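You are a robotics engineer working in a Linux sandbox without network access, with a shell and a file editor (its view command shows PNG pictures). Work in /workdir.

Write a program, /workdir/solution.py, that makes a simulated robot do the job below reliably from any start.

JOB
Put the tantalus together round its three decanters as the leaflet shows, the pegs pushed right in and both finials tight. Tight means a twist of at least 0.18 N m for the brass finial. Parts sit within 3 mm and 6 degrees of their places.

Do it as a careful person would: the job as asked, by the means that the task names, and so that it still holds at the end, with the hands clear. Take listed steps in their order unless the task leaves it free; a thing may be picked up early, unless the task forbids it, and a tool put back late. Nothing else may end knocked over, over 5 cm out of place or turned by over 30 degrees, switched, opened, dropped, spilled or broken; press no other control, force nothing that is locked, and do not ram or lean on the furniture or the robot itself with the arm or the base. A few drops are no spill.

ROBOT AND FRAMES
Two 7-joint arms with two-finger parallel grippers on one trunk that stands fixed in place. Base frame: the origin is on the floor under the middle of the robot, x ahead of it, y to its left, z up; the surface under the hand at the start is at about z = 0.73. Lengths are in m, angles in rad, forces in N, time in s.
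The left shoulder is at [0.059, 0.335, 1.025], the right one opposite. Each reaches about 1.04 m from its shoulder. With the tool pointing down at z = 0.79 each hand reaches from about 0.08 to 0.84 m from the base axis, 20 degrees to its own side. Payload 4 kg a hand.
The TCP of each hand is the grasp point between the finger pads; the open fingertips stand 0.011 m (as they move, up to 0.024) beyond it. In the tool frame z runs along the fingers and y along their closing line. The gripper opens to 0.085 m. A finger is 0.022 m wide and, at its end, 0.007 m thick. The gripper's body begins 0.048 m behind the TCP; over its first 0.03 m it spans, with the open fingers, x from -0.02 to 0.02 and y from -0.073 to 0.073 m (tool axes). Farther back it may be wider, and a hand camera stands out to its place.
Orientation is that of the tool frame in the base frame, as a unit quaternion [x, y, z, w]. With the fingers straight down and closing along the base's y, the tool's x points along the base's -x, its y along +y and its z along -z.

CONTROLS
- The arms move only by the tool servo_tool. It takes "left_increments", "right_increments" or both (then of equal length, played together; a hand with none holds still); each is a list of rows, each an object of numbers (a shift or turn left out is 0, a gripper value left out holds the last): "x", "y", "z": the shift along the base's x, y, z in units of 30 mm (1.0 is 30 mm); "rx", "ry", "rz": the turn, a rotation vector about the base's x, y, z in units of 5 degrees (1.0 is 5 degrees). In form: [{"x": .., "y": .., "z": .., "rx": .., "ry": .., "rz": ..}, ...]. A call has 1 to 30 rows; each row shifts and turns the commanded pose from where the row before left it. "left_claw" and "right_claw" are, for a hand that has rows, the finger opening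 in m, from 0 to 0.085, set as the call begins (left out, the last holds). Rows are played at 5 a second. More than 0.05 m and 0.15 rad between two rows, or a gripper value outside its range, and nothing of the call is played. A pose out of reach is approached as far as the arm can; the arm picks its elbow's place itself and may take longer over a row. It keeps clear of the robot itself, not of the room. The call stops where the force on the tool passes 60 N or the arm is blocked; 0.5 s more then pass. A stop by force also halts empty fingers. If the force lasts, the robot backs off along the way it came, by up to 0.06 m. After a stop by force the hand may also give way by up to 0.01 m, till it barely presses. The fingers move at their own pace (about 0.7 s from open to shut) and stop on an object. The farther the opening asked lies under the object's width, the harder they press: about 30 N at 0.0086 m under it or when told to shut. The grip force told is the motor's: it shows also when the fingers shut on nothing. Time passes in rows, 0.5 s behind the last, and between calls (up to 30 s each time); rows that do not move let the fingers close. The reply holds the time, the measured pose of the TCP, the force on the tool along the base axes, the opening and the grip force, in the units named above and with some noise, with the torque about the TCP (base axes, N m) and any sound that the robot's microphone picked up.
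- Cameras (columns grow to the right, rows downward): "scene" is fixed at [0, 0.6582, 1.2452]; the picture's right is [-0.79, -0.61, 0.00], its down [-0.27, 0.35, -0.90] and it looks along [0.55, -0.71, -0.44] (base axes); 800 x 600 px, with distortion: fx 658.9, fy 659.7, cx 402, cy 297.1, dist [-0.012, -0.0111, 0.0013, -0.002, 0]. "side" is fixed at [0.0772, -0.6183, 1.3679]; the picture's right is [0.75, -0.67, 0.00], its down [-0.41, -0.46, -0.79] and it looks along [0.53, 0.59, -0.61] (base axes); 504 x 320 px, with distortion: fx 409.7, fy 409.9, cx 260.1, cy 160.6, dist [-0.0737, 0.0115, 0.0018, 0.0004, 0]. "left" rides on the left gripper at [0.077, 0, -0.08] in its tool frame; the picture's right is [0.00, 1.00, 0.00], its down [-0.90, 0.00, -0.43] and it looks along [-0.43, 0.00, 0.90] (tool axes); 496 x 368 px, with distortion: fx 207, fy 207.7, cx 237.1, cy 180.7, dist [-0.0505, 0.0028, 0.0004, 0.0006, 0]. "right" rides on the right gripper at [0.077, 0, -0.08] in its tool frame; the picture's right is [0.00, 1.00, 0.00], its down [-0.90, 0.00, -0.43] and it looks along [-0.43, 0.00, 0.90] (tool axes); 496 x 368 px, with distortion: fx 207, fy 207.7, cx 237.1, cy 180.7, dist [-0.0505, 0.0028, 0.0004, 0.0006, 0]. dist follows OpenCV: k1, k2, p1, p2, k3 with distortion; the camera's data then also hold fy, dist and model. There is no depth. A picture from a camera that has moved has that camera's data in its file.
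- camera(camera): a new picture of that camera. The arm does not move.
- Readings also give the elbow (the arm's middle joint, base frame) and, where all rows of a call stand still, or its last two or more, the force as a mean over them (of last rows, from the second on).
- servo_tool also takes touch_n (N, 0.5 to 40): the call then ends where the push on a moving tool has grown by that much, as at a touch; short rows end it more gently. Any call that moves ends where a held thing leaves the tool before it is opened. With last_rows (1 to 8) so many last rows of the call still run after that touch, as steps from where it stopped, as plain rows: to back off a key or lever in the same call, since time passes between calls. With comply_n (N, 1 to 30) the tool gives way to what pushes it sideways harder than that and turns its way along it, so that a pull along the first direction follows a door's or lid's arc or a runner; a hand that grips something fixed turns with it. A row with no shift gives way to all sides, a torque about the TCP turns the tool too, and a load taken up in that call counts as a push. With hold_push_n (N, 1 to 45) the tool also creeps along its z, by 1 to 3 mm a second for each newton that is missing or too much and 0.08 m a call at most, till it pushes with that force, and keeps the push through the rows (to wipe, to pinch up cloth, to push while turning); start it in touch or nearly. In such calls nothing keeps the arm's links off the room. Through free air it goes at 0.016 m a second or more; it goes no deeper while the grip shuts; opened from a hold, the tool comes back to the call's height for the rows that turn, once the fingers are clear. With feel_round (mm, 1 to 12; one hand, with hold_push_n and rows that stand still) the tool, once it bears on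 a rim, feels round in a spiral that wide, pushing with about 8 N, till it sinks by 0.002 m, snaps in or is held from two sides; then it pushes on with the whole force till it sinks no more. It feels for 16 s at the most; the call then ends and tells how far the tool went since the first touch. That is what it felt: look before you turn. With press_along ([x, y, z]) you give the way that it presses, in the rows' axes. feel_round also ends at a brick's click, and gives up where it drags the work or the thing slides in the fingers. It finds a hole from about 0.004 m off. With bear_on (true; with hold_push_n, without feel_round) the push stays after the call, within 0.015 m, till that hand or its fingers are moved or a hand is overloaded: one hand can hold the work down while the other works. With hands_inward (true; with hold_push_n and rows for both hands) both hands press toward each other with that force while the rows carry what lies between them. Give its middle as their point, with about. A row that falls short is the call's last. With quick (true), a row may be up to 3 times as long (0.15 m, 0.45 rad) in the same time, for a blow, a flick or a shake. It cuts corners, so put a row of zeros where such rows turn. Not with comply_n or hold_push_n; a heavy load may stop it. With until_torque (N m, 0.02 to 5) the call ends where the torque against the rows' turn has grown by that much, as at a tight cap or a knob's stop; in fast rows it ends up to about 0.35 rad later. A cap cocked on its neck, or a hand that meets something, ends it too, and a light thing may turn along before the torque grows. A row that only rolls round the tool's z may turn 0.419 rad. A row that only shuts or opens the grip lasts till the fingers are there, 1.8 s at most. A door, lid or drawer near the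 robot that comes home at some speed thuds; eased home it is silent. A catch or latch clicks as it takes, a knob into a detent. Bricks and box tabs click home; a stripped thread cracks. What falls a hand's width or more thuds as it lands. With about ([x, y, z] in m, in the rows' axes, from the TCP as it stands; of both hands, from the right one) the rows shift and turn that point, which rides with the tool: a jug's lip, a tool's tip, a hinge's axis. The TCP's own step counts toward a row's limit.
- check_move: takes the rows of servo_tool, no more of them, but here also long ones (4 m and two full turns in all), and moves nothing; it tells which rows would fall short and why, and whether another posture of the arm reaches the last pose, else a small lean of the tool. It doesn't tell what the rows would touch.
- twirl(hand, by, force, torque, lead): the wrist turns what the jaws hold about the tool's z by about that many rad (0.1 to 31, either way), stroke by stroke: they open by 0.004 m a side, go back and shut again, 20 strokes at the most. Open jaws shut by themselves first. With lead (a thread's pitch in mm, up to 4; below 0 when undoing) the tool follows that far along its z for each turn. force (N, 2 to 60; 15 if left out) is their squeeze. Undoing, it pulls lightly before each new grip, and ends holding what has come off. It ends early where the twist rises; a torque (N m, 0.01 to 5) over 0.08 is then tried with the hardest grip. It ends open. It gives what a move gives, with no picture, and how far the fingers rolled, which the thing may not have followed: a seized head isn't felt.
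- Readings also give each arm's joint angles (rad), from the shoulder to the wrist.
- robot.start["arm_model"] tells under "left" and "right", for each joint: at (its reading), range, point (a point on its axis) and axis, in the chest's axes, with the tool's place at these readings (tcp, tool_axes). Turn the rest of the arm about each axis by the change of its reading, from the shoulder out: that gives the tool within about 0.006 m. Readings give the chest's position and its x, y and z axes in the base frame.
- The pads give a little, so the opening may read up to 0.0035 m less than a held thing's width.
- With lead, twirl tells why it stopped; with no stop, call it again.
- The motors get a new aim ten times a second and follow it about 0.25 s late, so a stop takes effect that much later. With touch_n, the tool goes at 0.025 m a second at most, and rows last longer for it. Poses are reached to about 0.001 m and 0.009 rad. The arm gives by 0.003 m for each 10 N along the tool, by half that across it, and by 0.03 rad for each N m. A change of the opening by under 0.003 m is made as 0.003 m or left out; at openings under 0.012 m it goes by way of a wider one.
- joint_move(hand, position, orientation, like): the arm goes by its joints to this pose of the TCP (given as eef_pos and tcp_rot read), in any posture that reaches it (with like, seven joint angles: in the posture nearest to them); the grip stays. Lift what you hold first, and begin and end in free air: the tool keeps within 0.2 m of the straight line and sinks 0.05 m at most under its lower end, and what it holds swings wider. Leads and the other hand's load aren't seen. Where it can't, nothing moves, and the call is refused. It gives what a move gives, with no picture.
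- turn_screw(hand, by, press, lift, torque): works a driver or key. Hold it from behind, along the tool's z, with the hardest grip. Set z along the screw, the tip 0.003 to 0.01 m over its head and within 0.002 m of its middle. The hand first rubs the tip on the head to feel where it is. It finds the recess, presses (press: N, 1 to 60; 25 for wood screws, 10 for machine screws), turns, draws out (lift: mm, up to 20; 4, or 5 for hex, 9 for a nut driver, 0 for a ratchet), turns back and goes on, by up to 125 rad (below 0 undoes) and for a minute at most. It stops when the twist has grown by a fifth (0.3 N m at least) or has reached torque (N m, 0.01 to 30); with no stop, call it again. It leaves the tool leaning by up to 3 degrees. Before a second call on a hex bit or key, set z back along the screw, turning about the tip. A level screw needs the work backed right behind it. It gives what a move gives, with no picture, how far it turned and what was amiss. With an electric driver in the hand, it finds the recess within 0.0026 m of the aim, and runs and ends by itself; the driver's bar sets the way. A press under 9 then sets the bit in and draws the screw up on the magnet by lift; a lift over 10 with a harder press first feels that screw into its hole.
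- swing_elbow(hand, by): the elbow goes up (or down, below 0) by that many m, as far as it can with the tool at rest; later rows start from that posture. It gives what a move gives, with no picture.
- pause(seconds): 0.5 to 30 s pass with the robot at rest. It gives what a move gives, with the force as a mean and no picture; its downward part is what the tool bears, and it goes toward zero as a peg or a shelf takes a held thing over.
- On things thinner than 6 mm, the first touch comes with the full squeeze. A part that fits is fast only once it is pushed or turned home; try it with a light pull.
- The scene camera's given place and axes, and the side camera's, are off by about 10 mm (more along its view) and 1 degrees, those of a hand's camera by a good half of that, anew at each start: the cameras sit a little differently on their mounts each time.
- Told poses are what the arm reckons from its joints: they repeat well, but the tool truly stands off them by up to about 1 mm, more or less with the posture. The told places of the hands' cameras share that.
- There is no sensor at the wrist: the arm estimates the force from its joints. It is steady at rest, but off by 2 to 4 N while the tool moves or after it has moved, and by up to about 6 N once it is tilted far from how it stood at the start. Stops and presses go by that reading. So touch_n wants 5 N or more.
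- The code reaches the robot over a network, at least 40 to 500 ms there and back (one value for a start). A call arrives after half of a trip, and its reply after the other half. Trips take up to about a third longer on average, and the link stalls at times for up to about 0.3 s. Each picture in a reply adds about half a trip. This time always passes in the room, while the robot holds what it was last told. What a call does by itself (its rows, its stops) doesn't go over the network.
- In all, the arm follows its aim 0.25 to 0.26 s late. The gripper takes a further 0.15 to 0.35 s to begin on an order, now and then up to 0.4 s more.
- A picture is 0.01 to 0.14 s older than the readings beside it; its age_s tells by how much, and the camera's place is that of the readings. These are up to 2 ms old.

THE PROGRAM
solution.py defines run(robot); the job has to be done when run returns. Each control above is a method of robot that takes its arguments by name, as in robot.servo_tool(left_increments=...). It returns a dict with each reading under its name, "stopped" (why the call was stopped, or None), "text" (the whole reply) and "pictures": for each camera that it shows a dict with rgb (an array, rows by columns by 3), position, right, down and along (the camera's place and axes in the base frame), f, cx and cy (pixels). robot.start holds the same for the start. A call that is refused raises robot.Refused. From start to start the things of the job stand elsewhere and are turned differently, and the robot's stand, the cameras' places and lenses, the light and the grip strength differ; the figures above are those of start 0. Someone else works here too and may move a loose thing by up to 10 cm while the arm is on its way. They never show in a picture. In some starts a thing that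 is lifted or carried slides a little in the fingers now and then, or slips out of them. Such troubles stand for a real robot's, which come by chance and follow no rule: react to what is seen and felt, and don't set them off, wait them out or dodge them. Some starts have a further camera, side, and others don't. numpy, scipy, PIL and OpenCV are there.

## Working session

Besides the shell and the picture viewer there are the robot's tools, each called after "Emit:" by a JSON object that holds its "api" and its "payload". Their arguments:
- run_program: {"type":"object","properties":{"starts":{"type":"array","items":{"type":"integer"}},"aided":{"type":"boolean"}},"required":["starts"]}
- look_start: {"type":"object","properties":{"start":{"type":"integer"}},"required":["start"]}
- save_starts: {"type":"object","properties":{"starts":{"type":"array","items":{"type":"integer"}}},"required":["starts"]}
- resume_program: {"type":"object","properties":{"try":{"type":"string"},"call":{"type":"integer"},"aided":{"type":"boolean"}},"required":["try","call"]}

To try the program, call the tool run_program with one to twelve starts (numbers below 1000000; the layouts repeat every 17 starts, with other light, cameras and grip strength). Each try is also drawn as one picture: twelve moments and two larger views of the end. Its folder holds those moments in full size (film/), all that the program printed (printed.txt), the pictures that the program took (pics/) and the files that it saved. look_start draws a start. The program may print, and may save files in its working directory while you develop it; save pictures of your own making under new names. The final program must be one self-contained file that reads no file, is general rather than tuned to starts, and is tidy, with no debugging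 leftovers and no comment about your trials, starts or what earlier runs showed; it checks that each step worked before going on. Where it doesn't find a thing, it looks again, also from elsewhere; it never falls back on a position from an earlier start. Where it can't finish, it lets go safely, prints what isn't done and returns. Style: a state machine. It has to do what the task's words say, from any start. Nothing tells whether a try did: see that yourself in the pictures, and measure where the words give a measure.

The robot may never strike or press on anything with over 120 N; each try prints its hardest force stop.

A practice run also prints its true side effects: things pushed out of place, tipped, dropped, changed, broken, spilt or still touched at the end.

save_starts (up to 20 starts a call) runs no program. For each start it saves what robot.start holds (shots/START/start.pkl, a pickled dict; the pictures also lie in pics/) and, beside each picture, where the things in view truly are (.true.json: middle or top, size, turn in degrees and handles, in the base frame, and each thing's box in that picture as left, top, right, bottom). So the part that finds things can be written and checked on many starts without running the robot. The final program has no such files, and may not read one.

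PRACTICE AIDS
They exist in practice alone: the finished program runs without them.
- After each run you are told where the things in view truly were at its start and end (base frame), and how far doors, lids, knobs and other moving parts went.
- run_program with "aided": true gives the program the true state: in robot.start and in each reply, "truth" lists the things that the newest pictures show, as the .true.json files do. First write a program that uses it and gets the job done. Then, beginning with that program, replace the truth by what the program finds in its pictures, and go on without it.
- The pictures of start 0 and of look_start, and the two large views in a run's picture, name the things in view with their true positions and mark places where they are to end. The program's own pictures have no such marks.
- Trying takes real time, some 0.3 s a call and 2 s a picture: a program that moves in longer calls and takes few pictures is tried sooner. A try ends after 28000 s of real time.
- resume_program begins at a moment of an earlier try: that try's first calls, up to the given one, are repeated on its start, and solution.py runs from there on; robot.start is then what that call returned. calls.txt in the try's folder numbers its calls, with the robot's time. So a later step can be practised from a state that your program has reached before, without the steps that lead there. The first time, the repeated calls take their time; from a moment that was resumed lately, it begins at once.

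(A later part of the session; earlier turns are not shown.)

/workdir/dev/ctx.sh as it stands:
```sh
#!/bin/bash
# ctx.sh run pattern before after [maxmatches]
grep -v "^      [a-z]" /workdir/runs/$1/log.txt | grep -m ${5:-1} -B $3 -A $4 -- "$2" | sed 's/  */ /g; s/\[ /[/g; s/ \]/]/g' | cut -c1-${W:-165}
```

```bash
cd /workdir && sed -n '648,651p' runs/024_start37/calls.txt | cut -c1-700; cd dev; W=170 bash ctx.sh 024_start19 'not seen in its place' 45 40 | grep -v "go [lr]\|SWING"
```

```text
648 963.3 s check_move
649 964.9 s servo_tool
650 966.8 s servo_tool
651 966.9 s check_move
 469 745 l [-1.4 0.3 0.7] F [-9.1 0.3 2.2] | r [-1.5 1.4 0.1] F [10.8 -3. 2.8]
 470 747 l [0.5 0.5 -0.1] F [-9.8 -0.1 3.8] | r [0.9 0.2 0.1] F [8. -2.6 3.6]
 471 749 l [0.9 0.3 -0.4] F [-7.9 -0.3 3.1] | r [0.6 -0.1 0.1] F [6.3 -0.4 4.3]
 471 749 -> gone 0.8 15
 472 750 line_up 
 473 750 fit peg held q 1.00 x1 d [0.5 0.6 -2.4 0.1 0.4 0.2] err [3.6 -0.9 -1.] tilt 90/86
 478 755 fit peg held q 1.00 x1 d [0.1 -0.2 0.1 0.1 0.3 0.1] err [4.6 -1.6 0.3] tilt 90/84
 483 761 fit peg held q 1.00 x1 d [0. 0. -0. 0. 0.2 0.1] err [4.5 -1.4 -0.1] tilt 90/85
 491 771 push 20.0 lim 14
 492 772 l [3.1 0.4 -2.1] F [-11.6 1.4 2.3] | r [2. -0.9 -0.2] F [8.4 0.1 4.3]
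 493 774 l [2. -0.5 0.4] F [-13.4 3.4 1.6] | r [2. -0.7 0.3] F [13.9 -1.1 1.1]
 494 776 l [-0.8 -0.9 1.8] F [-17.6 3.7 1.6] | r [-0.7 -0.3 -0.1] F [19.4 -0.7 -0.4]
 495 778 l [0.2 -0.3 -0.2] F [-21. 4.9 2.7] | r [-0.3 -0.1 0.1] F [22.9 -1.9 -1.5]
 496 780 l [-5.8 0.9 1.2] F [-16.7 2.2 1.8] | r [-5.9 2.2 -0.3] F [18.5 -3.2 -0.4]
 497 782 l [-0.6 -0.3 0.] F [-12.8 0.8 2.1] | r [-0.4 0.3 0.] F [14.3 -3.1 0.1]
 498 783 l [-0.1 1.6 -0.2] F [-10.5 -0.2 3.1] | r [-0.1 1. 0.1] F [8.2 -3.2 1.4]
 498 783 -> gone 1.3 15
 499 785 line_up 
 500 785 fit peg held q 1.00 x1 d [0. 0.2 0.2 -0. -0.1 -0.1] err [5.7 -1. -1.4] tilt 90/87
 504 789 fit peg held q 1.00 x1 d [-0.1 0.4 -0. -0. -0.1 -0.1] err [5.8 -1.8 0.2] tilt 90/85
 509 794 fit peg held q 1.00 x1 d [0.2 0.6 -1.1 0. 0. 0.1] err [6.3 -1.2 -1.7] tilt 90/85
 517 805 push 20.0 lim 14
 518 806 l [1.5 -0.8 -0.2] F [-16.9 3.4 4.3] | r [1.2 -0.6 0.] F [11.6 -3.9 0.1]
 519 808 l [3.2 -0.1 0.] F [-20.6 4. 5.1] | r [2.4 -1.4 -0.1] F [16.6 -2.9 -0.3]
 520 810 l [0.3 -0.6 -0.2] F [-22.7 4.1 4.9] | r [0.2 0. -0.1] F [22.4 -3.6 -2.7]
 521 812 l [1.6 0.1 -0.2] F [-22.2 3.8 5.2] | r [-0.3 0. 0.1] F [23.6 -3.9 -2.4]
 522 814 l [2.1 -1. 2.] F [-22.3 3.6 6.6] | r [0. 0.1 0.] F [23.5 -5.6 -1.3]
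 523 816 l [2.1 1. -2.5] F [-23.1 4.8 6.2] | r [-0.4 0.7 0.1] F [24.1 -7.1 -0.8]
 524 817 l [7.3 -3.1 2.] F [-14.9 2.3 5.3] | r [-20.4 11.5 0.1] F [13.3 -1.2 1.9]
 525 819 l [16.4 -1.4 -1.4] F [-12.7 1.9 2.6] | r [14.2 -7.5 0.] F [10.1 0.6 1.]
 525 819 -> gone 37.6 4
 525 819 push 24.4 lim 21
 526 821 l [3.6 -1.2 0.1] F [-18.1 4.1 4.2] | r [3.2 -2.1 0.3] F [13.5 -0.6 -0.6]
 527 823 l [0.7 0.1 -0.5] F [-21.5 4.7 4.4] | r [0.5 -0.3 0.1] F [19.2 -2.5 -2.4]
 528 825 l [0.3 -0.1 -0.7] F [-24.1 4.5 3.7] | r [-0.6 0.1 0.] F [21.7 -3. -2.3]
 529 826 l [2.4 -0.6 1.4] F [-24.3 4.4 3.6] | r [-2. 1. -0.3] F [23.3 -4.5 -1.7]
 530 828 l [4. -0.5 -0.4] F [-23.9 4. 4.2] | r [-1.4 1.1 0.2] F [23.3 -5.6 -1.1]
 531 830 l [9.6 -1.8 3.1] F [-18.9 1.9 7.] | r [-4.4 3.4 -0.2] F [16.4 -3.7 1.1]
 532 832 l [1.9 0.1 -1.3] F [-18.1 2.2 8.8] | r [0.9 -0.6 -0.1] F [9.9 -2.5 2.6]
 533 834 l [2.3 -0.2 -1.5] F [-13.2 0.8 8.7] | r [1.4 -0.5 0.2] F [9. -1.4 3.]
 533 834 -> gone 26.2 6
 536 838 measure 
 536 838 fit plinth q 0.35 x1 d [-7.3 8.8 0. 0. 0. -2.3] err [7.4 -0.8 -0.1] tilt 0/0 yaw -103.5/-96.0
 536 838 fit peg q 0.06 x1 d [0.5 -1.9 -0.1 0. 0.1 0.2] err [80.1 -9.9 13.4] tilt 90/86
 536 838 -> out inf
 536 838 SETBACK the peg is not seen in its place
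 536 838 RECOVER cpu 87
 542 853 REVIEW cpu 87
 542 853 look_round 
 555 878 -> 4 views
 555 878 measure 
 555 878 fit plinth q 0.70 x4 d [-8. 1.1 0. 0. 0. 7.4] err [-2.6 -0.7 -0.1] tilt 0/0 yaw -96.2/-97.0
 555 878 fit peg q 0.36 x4 d [2.1 -0.4 -16.6 -0.8 -7.5 -5.8] err [57.7 -9. -3.1] tilt 83/86
 555 878 -> out inf
 555 878 SEEK cpu 90
 555 878 look_round 
 570 905 -> 4 views
 570 905 look_round 
 586 937 -> 4 views
 586 937 SEEK cpu 95
 586 937 MAKE_ROOM cpu 95
 586 937 POSTS cpu 96
 586 937 PEGS cpu 96
 586 937 MOVE_PLINTH cpu 96
 589 948 take peg right [461. -5. 756. 0. 4. 351.] -> [625. -561. 756. 0. 4. 270.] stop
 592 952 fit peg q 0.93 x1 d [0. -0.2 0. -0. 0. -0.2] err [0.2 -0.3 -0.] tilt 94/86
```

```bash
cd /workdir/dev; grep -v "^      [a-z]" ../runs/024_start19/log.txt | awk '$1>=395 && $1<=471' | sed 's/  */ /g; s/\[ /[/g; s/ \]/]/g' | cut -c1-175; ls ../runs/024_start19/pics | head -3; ls ../runs/024_start19/pics | wc -l
```

```text
 398 649 push 20.0 lim 14
 399 651 l [3.9 -0.8 -0.8] F [-3.3 -0.2 0.7] | r [0.7 -0.3 0.2] F [2.8 1. 2.2]
 400 653 l [2.9 -0.6 -0.1] F [-7.1 0.3 0.5] | r [2. -1.3 0.3] F [5.9 -1.4 2.]
 401 655 l [0.2 0. -0.1] F [-10.7 1.3 -0.4] | r [0.3 0. 0.1] F [9.7 -0.9 1.7]
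 402 657 l [0.4 -0.7 0.5] F [-15.2 2.5 0.8] | r [0. -0.2 0.] F [13.7 -1.8 0.3]
 403 658 l [-5.5 1.5 1.1] F [-9. 1.3 0.5] | r [-4.5 2.6 -0.2] F [10.9 -0.3 1.2]
 404 660 l [-2. 0.2 0.7] F [-4.7 -0.2 1.3] | r [-1.6 0.9 -0.5] F [6.8 -0.9 2.3]
 405 662 l [0.1 0.2 0.] F [-4. -1.3 2.5] | r [0. 0.2 -0.5] F [3.4 1. 2.9]
 406 664 l [1. 1.9 -1.6] F [-1.7 -0.9 2.4] | r [1. -0.7 -0.2] F [-0.1 1.6 4.6]
 406 664 -> gone 4.4 17
 407 665 line_up 
 408 665 fit peg held q 1.00 x1 d [0. 0. 0.1 -0. -0.2 -0.1] err [0.8 -1.9 3.1] tilt 90/84
 411 668 fit peg held q 1.00 x1 d [-0. -0.1 0. -0. -0.1 -0.1] err [0.8 -2. 2.6] tilt 90/84
 419 678 push 20.0 lim 14
 420 680 l [3.6 -1.1 -0.2] F [-4.5 -0.1 1.9] | r [1.5 -1.2 0.] F [1.3 1. 3.4]
 421 682 l [2. -0.2 -0.7] F [-7. 1.7 2.3] | r [1.4 -0.7 0.] F [5. -0.3 2.2]
 422 684 l [0.2 0.1 -0.4] F [-10. 1.4 1.4] | r [0.1 -0.1 0.3] F [9.7 -0.2 0.3]
 423 686 l [0.4 -0.5 0.7] F [-14.7 2.6 1.5] | r [0.3 -0.3 0.] F [14.5 -0.9 -1.4]
 424 687 l [-6.1 1.3 1.5] F [-7.6 1.8 1.1] | r [-5.3 3.3 0.] F [11.2 -1.9 2.1]
 425 689 l [-0.5 0.2 0.1] F [-2.8 0.7 0.3] | r [-0.7 0.6 -0.3] F [7.1 -3.2 3.1]
 426 691 l [0.1 0.3 0.2] F [-3.7 0.9 2.3] | r [0.1 0.1 -0.1] F [4.2 -2. 3.7]
 427 693 l [-0.1 0.5 -0.9] F [-2.1 0.2 2.7] | r [0.3 -0.1 -0.2] F [-0.2 0.3 6.]
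 427 693 -> gone 2.7 16
 428 694 line_up 
 429 694 fit peg held q 1.00 x1 d [-0.1 -0.3 -0.1 -0. -0.2 -0.1] err [1.4 -2.1 3.7] tilt 91/82
 434 699 fit peg held q 1.00 x1 d [-0.1 0.2 -0.1 0. 0.1 -0.] err [1. -2.3 3.4] tilt 89/83
 439 705 fit peg held q 1.00 x1 d [0.1 0.1 0.2 -0. -0.1 0.1] err [1. -2. 4.1] tilt 90/82
 442 709 push 20.0 lim 14
 443 711 l [1.9 -0.6 -0.3] F [-5.7 0.6 3.4] | r [1.2 -0.7 0.] F [3. 0.7 4.8]
 444 712 l [2.2 -0.1 -0.7] F [-10. 1.3 3.4] | r [1.6 -1.1 0.1] F [6.8 -0.7 3.3]
 445 714 l [0.4 -0.5 0.3] F [-13.3 2.9 4.] | r [0.3 -0.1 0.] F [12.6 0.1 1.7]
 446 716 l [-4.6 1.4 0.9] F [-6. 0.6 2.6] | r [-4.4 2.4 0.1] F [8.6 -1.7 2.6]
 447 718 l [-2. -0.3 0.4] F [-2.4 0.1 2.6] | r [-1.7 0.7 -0.1] F [5.6 -1.1 4.]
 447 718 -> gone 1.2 15
 448 719 line_up 
 449 719 fit peg held q 1.00 x1 d [-0.1 0.1 -0.1 0. 0. -0.2] err [1.5 -2.1 2.1] tilt 90/85
 454 724 fit peg held q 1.00 x1 d [-0. 0.1 0.1 -0.1 -0.3 -0.2] err [2.2 -1.7 1.5] tilt 90/86
 456 726 fit peg held q 1.00 x1 d [0. 0.1 0.1 0. 0. -0.1] err [2.3 -1.2 2.] tilt 90/85
 464 736 push 20.0 lim 14
 465 738 l [1.8 -1. 0.3] F [-12.1 4.3 4.9] | r [1.4 -0.8 0.] F [9.6 -0.2 2.4]
 466 740 l [2.2 -0.1 -1.4] F [-16. 5.2 5.4] | r [1.9 -0.8 -0.1] F [15.1 -1.9 0.6]
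 467 741 l [0.2 -0.4 0.2] F [-18.9 5.9 4.5] | r [0. -0.2 0.1] F [21.9 -1.2 -0.2]
 468 743 l [-5.6 0.9 1.2] F [-12.3 2.4 1.2] | r [-5.5 2.2 -0.2] F [15.4 -3.1 0.8]
 469 745 l [-1.4 0.3 0.7] F [-9.1 0.3 2.2] | r [-1.5 1.4 0.1] F [10.8 -3. 2.8]
 470 747 l [0.5 0.5 -0.1] F [-9.8 -0.1 3.8] | r [0.9 0.2 0.1] F [8. -2.6 3.6]
 471 749 l [0.9 0.3 -0.4] F [-7.9 -0.3 3.1] | r [0.6 -0.1 0.1] F [6.3 -0.4 4.3]
 471 749 -> gone 0.8 15
000_left.json
000_left.png
000_right.json
466
```

```bash
cd /workdir/dev; grep -v "^      [a-z]" ../runs/024_start19/log.txt | awk '$1>=355 && $1<=398' | sed 's/  */ /g; s/\[ /[/g; s/ \]/]/g' | cut -c1-175; cat rv.py; cat ../src/b_vision.py
```

```text
 356 597 -> [673 -59 766 -34 -10 160] F [1.8 1.4 2.3]
 356 597 feed 
 356 597 line_up 
 357 597 fit peg held q 1.00 x1 d [0.1 -0. 0.1 0. 0.1 0.1] err [-0.1 -0.2 -1.] tilt 90/90
 365 607 push 20.0 lim 14
 366 609 l [5.9 -1.8 -0.3] F [-1. -1.5 -1.4] | r [0. 0. 0.] F [0.7 0.8 2.1]
 367 610 l [2.9 -0.5 -0.1] F [-5.7 0.6 0.2] | r [1.9 -1.5 0.6] F [3.1 0.2 1.4]
 368 612 l [2.3 -0.6 0.2] F [-9.3 1.9 0.3] | r [1.9 -0.6 0.4] F [6.1 -1.2 0.3]
 369 614 l [-0.3 0.4 -0.5] F [-12.4 2.8 1.1] | r [-0.4 0.1 0.] F [12.4 -1.6 0.7]
 370 616 l [0.1 0.6 -0.5] F [-15.4 3.6 0.6] | r [-0.1 0.1 -0.1] F [16.4 -2.7 -0.5]
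 371 618 l [-6.4 1.1 1.4] F [-10.1 2.5 0.1] | r [-5.4 3.7 -0.6] F [12.2 -2.4 2.7]
 372 620 l [-1.4 0. 0.4] F [-5.8 1.2 -0.4] | r [-1.2 0.4 -0.2] F [8. -2.6 4.2]
 373 621 l [0.2 0.1 0.1] F [-4.7 0.8 0.4] | r [0.3 0. -0.1] F [3.9 -1.6 5.4]
 374 623 l [0.3 0.1 0.4] F [-3.2 1.1 1.8] | r [-0.3 -0.4 -2.9] F [2.2 2.7 2.9]
 374 623 -> gone 7.5 16
 375 624 line_up 
 376 624 fit peg held q 1.00 x1 d [-0. -0.4 -0. 0. 0.2 -0.2] err [0. -1.1 2.1] tilt 90/86
 381 630 fit peg held q 1.00 x1 d [-0. -0.2 0.1 -0. -0.1 -0.3] err [0.4 -1. 1.6] tilt 90/86
 386 635 fit peg held q 1.00 x1 d [-0. -0.2 0. -0. -0. -0.3] err [0.6 -1.6 1.4] tilt 90/86
 391 640 fit peg held q 1.00 x1 d [-0. -0. 0. -0. -0. -0.1] err [0.7 -1.5 1.7] tilt 90/86
 398 649 push 20.0 lim 14
from util import *
def records(run):
    d=glob.glob(f'/workdir/runs/{run}')[0]; R=[]
    with open(d+'/fits.pkl','rb') as f:
        while True:
            try: r=pickle.load(f); r['dir']=d; R.append(r)
            except EOFError: return R
            if len(r['world'])==17: r['world'].insert(4,(None,False)); r['part']+=r['part']>=4
@functools.cache
def picfiles(d):
    calls=[int(l.split()[0]) for l in open(d+'/calls.txt') if l.split()[-1]=='camera']
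    F=sorted((f for f in glob.glob(d+'/pics/*.png') if not os.path.basename(f).startswith('000')),key=lambda f:int(os.path.basename(f).split('_')[0]))
    return dict(zip(calls,F))
def view(r,meta):
    n,hand,told,tool,width=meta
    f=picfiles(r['dir'])[n]; p=json.load(open(f[:-4]+'.json')); p['rgb']=cv2.imread(f)[...,::-1]
    v=View(p,r['mounts'][hand],tool,width); v.told=told; v.sort_colours(r['lights'][hand]); v.n=n; return v
def restore(r):
    w=World()
    for p,(pose,sure) in zip(w.parts,r['world']): p.pose,p.sure=pose,sure
    return w,w.parts[r['part']],[view(r,m) for m in r['views']]
def shot(r,sc=3,half=70,names=None,full=False,k=-1,gam=0.6):
    w,p,V=restore(r); p.pose=r['pose']; v=V[k]; im=canvas(v,sc,gam)
    for q in [p]+[q for q in w.around(p) if names and any(n in q.name for n in names)]:
        t=Trace(v,q.shape,q.pose,w.around(q),3)
        if len(t.local):
            o,wt=t.match(1.0); ok=(wt>0.2)&(abs(o)<0.9); dots(im,t.pixels[ok],sc,(0,255,0)); dots(im,t.pixels[~ok],sc,(255,0,255))
    im=im if full else crop(im,v,p.centre,half,sc).copy()
    cv2.putText(im,f"{r['n']} {p.name} {r['quality'] or 0:.2f}",(4,14),0,0.5,(255,255,255)); return im
def find(R,n,name=''):
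    W=World(); return [r for r in R if r['n']==n and name in W.parts[r['part']].name][0]
def tile(ims,cols):
    ims=list(ims); ims+=[0*ims[0]]*(-len(ims)%cols); cv2.imwrite('/workdir/view/a.png',np.vstack([np.hstack(ims[i:i+cols]) for i in range(0,len(ims),cols)]))
def survey_views(R,r,a,b):
    cit={}
    for q in R:
        for (n,hand,told,tool,width) in q['views']: cit[hand]=inv(tool)@told
    V=[]
    for n,f in picfiles(r['dir']).items():
        if a<=n<=b:
            hand='left' if 'left' in f else 'right'; told=camera_pose(json.load(open(f[:-4]+'.json')))
            V.append(view(r,(n,hand,told,told@inv(cit.get(hand,list(cit.values())[0])),0.085)))
    return V
if __name__=='__main__':
    R=records(sys.argv[1]); half=int(sys.argv[2]); ims=[]
    for a in sys.argv[3:]:
        n,name,*more=a.split(':'); ims.append(shot(find(R,int(n),name),sc=2 if half==0 else max(1,round(200/half)),half=half,names=more,full=half==0))
    tile(ims,min(len(ims),2 if half==0 else 4))


# ---------------------------------------------------------------- pictures

def camera_pose(picture):
    pose = shift(picture["position"])
    axes = np.c_[picture["right"], picture["down"], picture["along"]]
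    pose[:3, :3] = Rotation.from_matrix(axes).as_matrix()
    return pose


COLOURS = ("wood", "brass", "red", "green", "blue", "paper", "seam", "table")
LINEAR = np.linspace(0, 1, 256, dtype=np.float32) ** 2.2


def ramp(x, off, on):
    return np.clip((x - off) / (on - off), 0, 1)


def colour_maps(light, clipped):
    """How much each pixel looks like each of COLOURS, given its light relative to the table's.

    clipped tells which channels are overexposed. A seam is an edge between two faces of pale
    wood. The last map tells how far a pixel can be trusted: not where it is black or glaring.
    """
    light = np.moveaxis(cv2.GaussianBlur(light, (0, 0), 0.7), -1, 0)
    r, g, b = np.log(light + 0.012)
    level, red, blue = (r + g + b) / 3, r - g, b - g
    warm, yellow = red + 0.1 * level.clip(max=0), 0.17 * level.clip(max=0) - blue
    table = (ramp(np.where(clipped[..., 0], warm, abs(warm)), 0.25, 0.15)
             * ramp(np.where(clipped[..., 1], yellow, abs(yellow)), 0.4, 0.25))
    trust = ramp(level, -4, -3.3) * ramp(level, 1, 0.6).clip(0.2)
    dark_brass = ramp(np.log((light[1] + 0.002) / (light[2] + 0.002)), 1.5, 1.9)
    slope = np.hypot(*np.gradient(level))
    maps = [ramp(warm, 0.15, 0.3) * ramp(red, 1.25, 1) * ramp(blue, -1.3, -1) * ramp(blue, 0.3, 0.1),
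            ramp(yellow - 0.6 * red.clip(0), 0.15, 0.45).clip(dark_brass) * ramp(red, -0.35, -0.15),
            ramp(red, 0.95, 1.3) * ramp(blue, 0.55, 0.35),
            ramp(red, -0.35, -0.7) * ramp(blue, -0.15, -0.45),
            ramp(blue, 0.45, 0.85) * ramp(level, -0.6, -1) * ramp(red, 0.4, 0.2),
            ramp(blue, 0.2, 0.4) * ramp(level, -1.6, -1.1) * ramp(red, 0, -0.15),
            ramp(slope, 0.04, 0.2) * cv2.erode(table * ramp(level, -2.6, -2), np.ones((5, 5)))]
    return np.dstack([*(trust * maps), table * ramp(level, -1.4, -0.9), trust])


class View:
    """A picture of a hand camera, with the tool's pose, opening and load at that moment."""

    def __init__(self, picture, mount, tool, width, load=None):
        self.told, self.mount, self.tool = camera_pose(picture), mount, tool
        self.held = {load: copy.copy(load)}
        self.focal = np.array([picture["f"], picture.get("fy", picture["f"])])
        self.centre = np.array([picture["cx"], picture["cy"]])
        self.dist = picture.get("dist", (0,) * 5)
        self.rgb = np.ascontiguousarray(picture["rgb"], np.uint8)
        self.open = self.past_the_hand(width)
        self.colours = None

    def sort_colours(self, table_light):
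        maps = colour_maps(self.light / table_light, cv2.blur(self.rgb, (3, 3)) > 240)
        self.colours = (255 * maps * self.open[..., None]).astype(np.uint8)

    @property
    def light(self):
        return cv2.LUT(self.rgb, LINEAR)

    @property
    def pose(self):
        return self.told @ self.mount

    def project(self, points):
        """Pixel places of points in the base frame; what is not ahead lands far outside."""
        pose = self.pose
        local = (points - pose[:3, 3]) @ pose[:3, :3]
        depth = np.maximum(local[..., 2], 1e-3)
        x, y = local[..., 0] / depth, local[..., 1] / depth
        rr = np.minimum(x * x + y * y, 4)
        k1, k2, p1, p2, k3 = self.dist
        gain = 1 + rr * (k1 + rr * (k2 + rr * k3))
        pixels = np.stack([x * gain + 2 * p1 * x * y + p2 * (rr + 2 * x * x),
                           y * gain + 2 * p2 * x * y + p1 * (rr + 2 * y * y)], -1)
        return np.where(local[..., 2:] > 0.02, pixels * self.focal + self.centre, -1e4)

    def past_the_hand(self, width):
        """The mask of the pixels that the hand's own fingers leave free."""
        mask = np.zeros(self.rgb.shape[:2], np.uint8)
        mask[4:-4, 4:-4] = 1
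        spheres = hand_spheres(width)
        spheres = spheres[(spheres[:, 2] > -0.09) & (np.abs(spheres[:, 0]) < 0.02)]
        centres = apply(self.tool, spheres[:, :3])
        depths = (centres - self.pose[:3, 3]) @ self.pose[:3, 2]
        for pixel, radius in zip(self.project(centres), spheres[:, 3] / depths * self.focal[0]):
            if np.abs(pixel).max() < 2000:
                cv2.circle(mask, tuple(np.round(pixel).astype(int)), int(radius * 1.1 + 2.5), 0, -1)
        return mask

    @staticmethod
    def sample(image, pixels, how=cv2.INTER_LINEAR):
        """The image's values at pixel places (n, m, 2), zero outside it."""
        return cv2.remap(image, pixels.astype(np.float32), None, how)

    def shows(self, points, pixels, others=(), slack=1.5 * MM):
        """Which points are in the picture, neither behind the hand nor behind another part."""
        seen = self.sample(self.open, pixels[None], cv2.INTER_NEAREST)[0] > 0
        eye = self.pose[:3, 3]
        sight = unit(points - eye)
        for part in (self.held.get(other, other) for other in others):
            if (norm(np.cross(sight, part.centre - eye), axis=1)[seen] < norm(part.shape.half)).any():
                seen &= ~hidden(points, eye, part.shape.solids, part.pose, slack)
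        return seen


def hidden(points, eye, solids, pose, slack):
    """Which points lie behind solids at a pose, these taken to be larger by a slack."""
    eye = apply(inv(pose), eye)
    rays = apply(inv(pose), points)[:, None] - eye + 1e-9
    half = solids[:, 3:6] + slack
    half[:, :2] -= 0.15 * solids[:, 6:]
    ends = [(solids[:, :3] + side * np.maximum(half, 0) - eye) / rays for side in (-1, 1)]
    enter, leave = np.minimum(*ends).max(-1), np.maximum(*ends).min(-1)
    before = 1 - (3 * MM + 2 * max(slack, 0)) / norm(rays, axis=-1)
    return ((enter < leave) & (leave > 0) & (enter < before)).any(1)


class Trace:
    """The visible edge samples of a shape in a view, and the picture's contrast across them."""

    STEP = 0.5

    def __init__(self, view, shape, pose, others, reach):
        eye = view.pose[:3, 3]
        edges = carried(pose, shape.edges(apply(inv(pose), eye)[0]))
        back = unit(eye - edges[:, :3])
        one, two = (back * edges[:, 6:9]).sum(1), (back * edges[:, 9:12]).sum(1)
        keep = (np.maximum(one, two) > 0.15) & (np.minimum(abs(one), abs(two)) > 0.08)
        keep &= view.shows(edges[:, :3], view.project(edges[:, :3]), others)
        keep &= ~hidden(edges[:, :3], eye, shape.solids[:len(shape.blocks)], pose, -0.7 * MM)
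        edges, self.outline = edges[keep], (one * two < 0)[keep]
        self.local = apply(inv(pose), edges[:, :3])
        self.pixels = view.project(edges[:, :3])
        along = unit(view.project(edges[:, :3] + 1e-4 * edges[:, 3:6]) - self.pixels)
        self.normal = along[:, ::-1] * (-1, 1)
        outward = view.project(edges[:, :3] + 1e-4 * (edges[:, 6:9] + edges[:, 9:12])) - self.pixels
        self.normal *= np.where((outward * self.normal).sum(1) < 0, -1, 1)[:, None]
        self.offsets = np.arange(-reach - 1, reach + 1.01, self.STEP)
        self.contrast = np.zeros((len(edges), len(self.offsets)))
        if len(edges):
            steps = np.arange(-reach - 2, reach + 2.01, self.STEP)
            across = self.pixels[:, None] + steps[:, None] * self.normal[:, None]
            image = view.light
            light = sum(view.sample(image, across + k * along[:, None], cv2.INTER_CUBIC)
                        for k in (-1, 0, 1)).clip(0) / 3
            self.rise = norm(light[:, 4:] - light[:, :-4], axis=2)
            level = (light[:, 4:] + light[:, :-4]).mean(2) / 2
            self.contrast = self.rise / (level + 0.004) ** 0.75

    def best_slide(self, reach):
        """The shift in the picture that lays the most samples on edges."""
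        slides = grid(*[np.arange(-reach, reach + 0.1)] * 2)
        slides = slides[norm(slides, axis=1) <= reach]
        columns = np.round((slides @ self.normal.T - self.offsets[0]) / self.STEP).astype(int)
        found = np.sqrt(np.minimum(self.contrast, 1))[np.arange(len(self.normal)), columns].mean(1)
        return slides[np.argmax(found * (1 - 0.1 * (norm(slides, axis=1) / reach) ** 2))]

    def match(self, spread, slide=(0, 0)):
        """For each sample the offset to the likeliest edge near it, and that edge's weight."""
        rise = self.rise
        peak = np.zeros(rise.shape, bool)
        peak[:, 1:-1] = (rise[:, 1:-1] >= rise[:, :-2]) & (rise[:, 1:-1] > rise[:, 2:])
        away = self.offsets - (self.normal @ slide)[:, None]
        merit = peak * np.minimum(self.contrast, 0.6) * np.exp(-0.5 * (away / spread) ** 2)
        rows, k = np.arange(len(rise)), merit.argmax(1).clip(1, rise.shape[1] - 2)
        a, b, c = rise[rows, k - 1], rise[rows, k], rise[rows, k + 1]
        offset = self.offsets[k] + self.STEP * 0.5 * (a - c) / np.minimum(a - 2 * b + c, -1e-9)
        weight = np.clip((self.contrast[rows, k] - 0.06) / 0.25, 0, 1) * (merit[rows, k] > 0.01)
        return np.where(weight > 0, offset, 0), weight


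def doubt(sizes, axes=UPRIGHT):
    """How firmly a pose is known, from its likely errors (mm, degrees) along some axes."""
    both = np.kron(np.eye(2), axes[:3, :3])
    return both @ np.diag(1 / (np.array(sizes) * np.repeat((MM, DEG), 3)) ** 2) @ both.T


LEVEL, PROPPED = doubt((15, 15, 0.3, 0.15, 0.15, 8)), doubt((6, 6, 4, 8, 8, 8))
STANDING, MOUNTED = doubt((2, 2, 0.2, 0.15, 0.15, 1)), doubt((5, 5, 7, 0.6, 0.6, 0.6))
HELD, HELD_WOOD = (0.4, 0.3, 0.4, 0.4, 0.5, 0.4), (0.6, 0.4, 0.6, 0.6, 2, 0.6)


def fit_edges(views, shape, pose, firmness, others, reach, mounts=()):
    """Lay a shape on the edges in the views, up to reach pixels from where a pose puts it.

    The camera mounts that are listed are corrected along the way. Gives the pose and the
    share of the shape's edges that were found.
    """
    back = shift(-shape.middle)
    now = first = pose @ inv(back)
    size, swell = 7 + 6 * len(mounts), 0.0
    spreads = [s for s in (2.5, 2.0, 1.5, 1.2, 1.0) if s <= reach]
    for spread in spreads:
        sliding = spread == spreads[0] and reach > 3
        matches = []
        for view in views:
            trace = Trace(view, shape, now @ back, others, reach + 3 if sliding else 5)
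            if len(trace.local) >= 6:
                offset, weight = trace.match(spread, trace.best_slide(reach) if sliding else (0, 0))
                matches.append((view, trace, trace.pixels + offset[:, None] * trace.normal, weight))
        for again in range(3):
            H, g = np.zeros((size, size)), np.zeros(size)
            hits = samples = 0
            for view, trace, target, weight in matches:
                P = apply(now @ back, trace.local)
                pixels = view.project(P + np.r_[np.zeros((1, 3)), 1e-5 * np.eye(3)][:, None])
                across = ((pixels - target) * trace.normal).sum(-1)
                error, slope = across[0] + swell * trace.outline, (across[1:] - across[0]).T / 1e-5
                J = np.zeros((len(P), size))
                J[:, :7] = np.c_[slope, np.cross(P - now[:3, 3], slope), trace.outline]
                for k, mount in enumerate(mounts):
                    if mount is view.mount:
                        lever, axes = np.cross(P - view.pose[:3, 3], slope), view.told[:3, :3]
                        J[:, 7 + 6 * k:13 + 6 * k] = -np.c_[slope @ axes, lever @ axes]
                scale = reach if sliding and not again else 0.45 * spread
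                trust = weight / (1 + (error / scale) ** 2) / (0.15 + 0.01 * len(P))
                H += J.T @ (J * trust[:, None])
                g += J.T @ (trust * error)
                hits += ((weight > 0.2) & (abs(error) < 0.8)).sum()
                samples += len(P)
            prior = block_diag(firmness, 1 / 0.4 ** 2, *(MOUNTED for _ in mounts))
            strayed = np.hstack([between(first, now), swell, *(between(UPRIGHT, m) for m in mounts)])
            step = -np.linalg.solve(H + prior, g + prior @ strayed)
            now, swell = moved(now, step[:6]), swell + step[6]
            for mount, motion in zip(mounts, step[7:].reshape(-1, 6)):
                mount[:] = moved(mount, motion)
    return now @ back, hits / max(samples, 1)


def fit_mouth(views, pose, others):
    """Shift a standing decanter so that the even, dark ring of its mouth matches the views.

    Gives the pose and how well it matches, up to 1.
    """
    moves = grid(*[np.arange(-4.5, 4.6, 0.25) * MM] * 2, [0])
    radii = np.array([9.7, 11.6, 13.2, 15.1]) * MM
    rings, scores = hoops(pose, [NECK_TOP] * 4, radii, 32).reshape(4, 32, 3), []
    for view in views:
        seen = view.shows(rings[1], view.project(rings[1]), others)
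        if seen.sum() >= 10:
            light = np.log(view.light + 0.01)
            shades = [view.sample(light, view.project(ring[seen] + moves[:, None])) for ring in rings]
            unlike = norm(shades - np.median(shades[1], axis=1)[:, None], axis=-1).clip(max=0.5)
            scores.append((1, -1, -1, 1) @ unlike.mean(-1))
    if not scores:
        return pose, 0
    score = np.mean(scores, axis=0) - 0.04 * (norm(moves, axis=1) / (4 * MM)) ** 2
    return shift(moves[score.argmax()]) @ pose, score.max()
```

```bash
cd /workdir/dev; grep -v "^      [a-z]" ../runs/024_start19/log.txt | awk '$1>=325 && $1<=356' | sed 's/  */ /g; s/\[ /[/g; s/ \]/]/g' | cut -c1-175; python3 rv.py 024_start19 0 357:peg:plinth:post 376:peg:plinth:post
```

```text
 325 549 fit red decanter q 1.40 x1 d [-0.5 0.3 0. 0. 0. 0.] err [-0. 0.1 -0.] tilt 0/0
 325 549 PEGS cpu 81
 327 553 go r [431 -471 1050 0 0 280] n2 5s twist 298/300 bend 1.33 q [-0.522, 0.229, -0.194, 1.59, 0.042, 1.328, 2.066]
 328 553 take peg left [385. -133. 760. -0. -20. -1.] -> [531. -22. 763. 15. -20. -14.] 
 329 555 SWING left [0.28, 0.26, 0.84, 1.62, -0.2, 1.35, 2.34] -> [-0.08, 0.22, 0.36, 1.61, -0.08, 1.33, 2.2] elbow [0.151, 0.343, 1.435] None
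 331 560 go l [365 -133 812 0 -20 -1] n2 5s twist 92/89 bend 0.68 q [1.105, 0.757, -0.089, 1.632, 0.613, 0.7, 1.529]
 332 560 fit peg q 0.97 x1 d [0.7 1.6 -0. -0. 0. 1.3] err [0.1 -0.2 -0.] tilt 90/90
 337 565 fit peg q 0.95 x1 d [-0.2 -0.1 -0. 0. 0. -0.3] err [-0.1 -0.4 -0.] tilt 90/90
 343 573 fit peg q 0.93 x2 d [-0.1 0. 0. 0. 0. -0.] err [-0.1 -0.3 -0.] tilt 90/90
 349 582 -> w 15.7 F [0.7 -1.3 0.3]
 351 586 go l [470 -9 763 15 -20 -14] n3 4s twist 77/76 bend 0.64 q [0.922, 0.841, -0.014, 1.71, 0.778, 0.641, 1.805]
 352 586 back_up 
 354 592 go r [680 -93 810 -34 -9 160] n3 6s twist 179/181 bend 0.97 q [0.047, 1.016, -0.093, 1.196, -0.681, 0.939, -0.026]
 356 597 -> [673 -59 766 -34 -10 160] F [1.8 1.4 2.3]
 356 597 feed 
 356 597 line_up 
```

View /workdir/view/a.png

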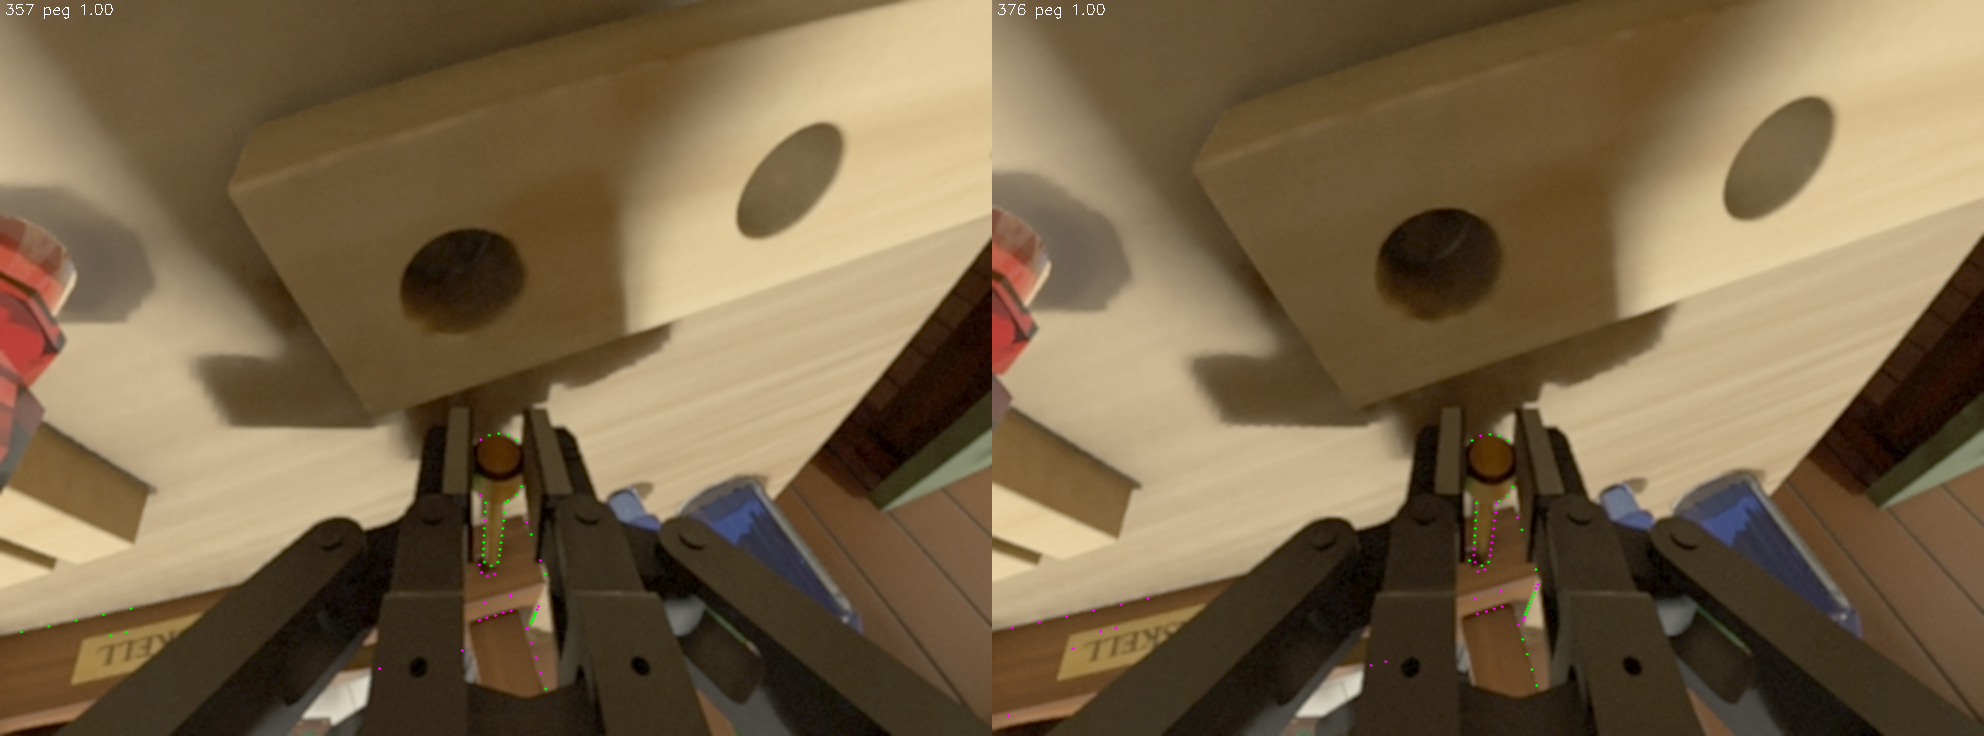

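```bash
cd /workdir/dev; grep "fit plinth\|MOVE_PLINTH\|take \|SETBACK" ../runs/024_start19/log.txt | sed 's/  */ /g; s/\[ /[/g; s/ \]/]/g' | cut -c1-150 | head -50
```

```text
 78 166 take bar right [698. -117. 790. 0. 0. 257.] -> [475. -705. 790. 0. -0. 240.] stop
 106 210 take post right [517. -355. 761. 0. -33. 179.] -> [555. -32. 848. 0. 57. 181.] 
 124 238 fit plinth q 0.96 x1 d [0.1 0.4 0. 0. 0. -0.1] err [-0.4 0.5 -0.1] tilt 0/0 yaw -89.3/-89.0
 129 244 fit plinth q 0.96 x2 d [0.2 0.1 0. 0. 0. -0.] err [-0.2 0.6 -0.1] tilt 0/0 yaw -89.4/-89.0
 134 250 fit plinth q 0.97 x3 d [-0.1 -0. 0. 0. 0. -0.] err [-0.3 0.6 -0.1] tilt 0/0 yaw -89.4/-89.0
 139 256 fit plinth q 0.96 x4 d [0. 0. 0. 0. 0. -0.] err [-0.3 0.6 -0.1] tilt 0/0 yaw -89.4/-89.0
 154 277 fit plinth q 0.99 x1 d [-0.4 0.1 0. 0. 0. 0.1] err [-0.6 0.7 -0.1] tilt 0/0 yaw -89.3/-89.0
 160 288 take post right [527. -460. 763. 0. 0. 199.] -> [685. -104. 763. 0. 0. 270.] stop
 163 292 SETBACK the post is not where it was
 196 345 take post right [527. -461. 763. 0. 0. 19.] -> [685. -104. 763. 0. 0. 90.] stop
 230 402 take post left [686. -99. 761. -0. 33. 90.] -> [558. -287. 848. -0. -57. 1.] 
 250 435 fit plinth q 0.92 x1 d [-0.3 -0.7 0. 0. 0. 0.] err [-1. 0.1 -0.1] tilt 0/0 yaw -89.3/-89.0
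 255 441 fit plinth q 0.96 x2 d [0.1 -0. 0. 0. 0. 0.] err [-0.9 0. -0.1] tilt 0/0 yaw -89.3/-89.0
 260 446 fit plinth q 0.96 x3 d [0. 0. 0. 0. 0. 0.] err [-0.9 0. -0.1] tilt 0/0 yaw -89.3/-89.0
 265 452 fit plinth q 0.97 x4 d [0. 0. 0. 0. 0. -0.] err [-0.9 0.1 -0.1] tilt 0/0 yaw -89.3/-89.0
 280 473 fit plinth q 0.96 x1 d [0.2 -0.4 0. 0. 0. -0.1] err [-0.7 -0.3 -0.1] tilt 0/0 yaw -89.4/-89.0
 280 473 MOVE_PLINTH cpu 78
 286 487 fit plinth q 0.91 x1 d [0.7 0.4 0. 0. 0. 0.3] err [-0.1 0.1 -0.1] tilt 0/0 yaw -89.1/-89.0
 296 506 fit plinth q 0.92 x1 d [-1. 0.1 0. 0. 0. 0.2] err [-0.2 -0.6 -0.1] tilt 0/0 yaw -101.3/-101.0
 296 506 MOVE_PLINTH cpu 79
 297 506 take red decanter right [508. 82. 867. 0. 0. 165.] -> [445. -435. 867. 0. 0. 165.] stop
 328 553 take peg left [385. -133. 760. -0. -20. -1.] -> [531. -22. 763. 15. -20. -14.] 
 536 838 fit plinth q 0.35 x1 d [-7.3 8.8 0. 0. 0. -2.3] err [7.4 -0.8 -0.1] tilt 0/0 yaw -103.5/-96.0
 536 838 SETBACK the peg is not seen in its place
 555 878 fit plinth q 0.70 x4 d [-8. 1.1 0. 0. 0. 7.4] err [-2.6 -0.7 -0.1] tilt 0/0 yaw -96.2/-97.0
 586 937 MOVE_PLINTH cpu 96
 589 948 take peg right [461. -5. 756. 0. 4. 351.] -> [625. -561. 756. 0. 4. 270.] stop
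 618 992 MOVE_PLINTH cpu 99
 621 1000 fit plinth q 0.82 x1 d [3.1 0.2 0. 0. 0. -0.9] err [0.5 -0.5 -0.1] tilt 0/0 yaw -97.1/-97.0
 631 1016 fit plinth q 0.90 x1 d [-0.5 0.1 0. 0. 0. 0.1] err [0.4 -0.3 -0.1] tilt 0/0 yaw -99.5/-100.0
 631 1016 MOVE_PLINTH cpu 101
 635 1024 take peg left [387. -184. 760. -0. -20. -2.] -> [529. -18. 763. 15. -20. -12.] 
 696 1116 fit plinth q 0.85 x1 d [-10.1 3.1 0. 0. 0. 2.3] err [-0.8 -0.1 -0.1] tilt 0/0 yaw -97.3/-97.0
 717 1154 fit plinth q 0.88 x1 d [-2. 2.4 0. 0. 0. 0.2] err [-0.7 -0.8 -0.1] tilt 0/0 yaw -97.1/-97.0
 722 1162 take green stopper right [451. -254. 778. -0. 15. 75.] -> [656. -432. 778. 0. 15. 75.] stop
 748 1201 take finial right [401. -269. 756. 0. -15. 150.] -> [538. 117. 756. 0. -15. 135.] stop
 776 1247 SETBACK the hands don't get at the peg
 808 1325 take peg right [626. -559. 756. 0. 6. 90.] -> [709. -6. 756. 0. 6. 210.] stop
 839 1381 SETBACK the hands don't get at the peg
 923 1526 SETBACK the hands don't get at the peg
 962 1625 SETBACK the hands don't get at the peg
1002 1727 SETBACK the hands don't get at the peg
1086 1891 SETBACK the hands don't get at the peg
1126 1997 SETBACK the hands don't get at the peg
1166 2099 SETBACK the hands don't get at the peg
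1249 2258 SETBACK the hands don't get at the peg
1288 2356 SETBACK the hands don't get at the peg
```

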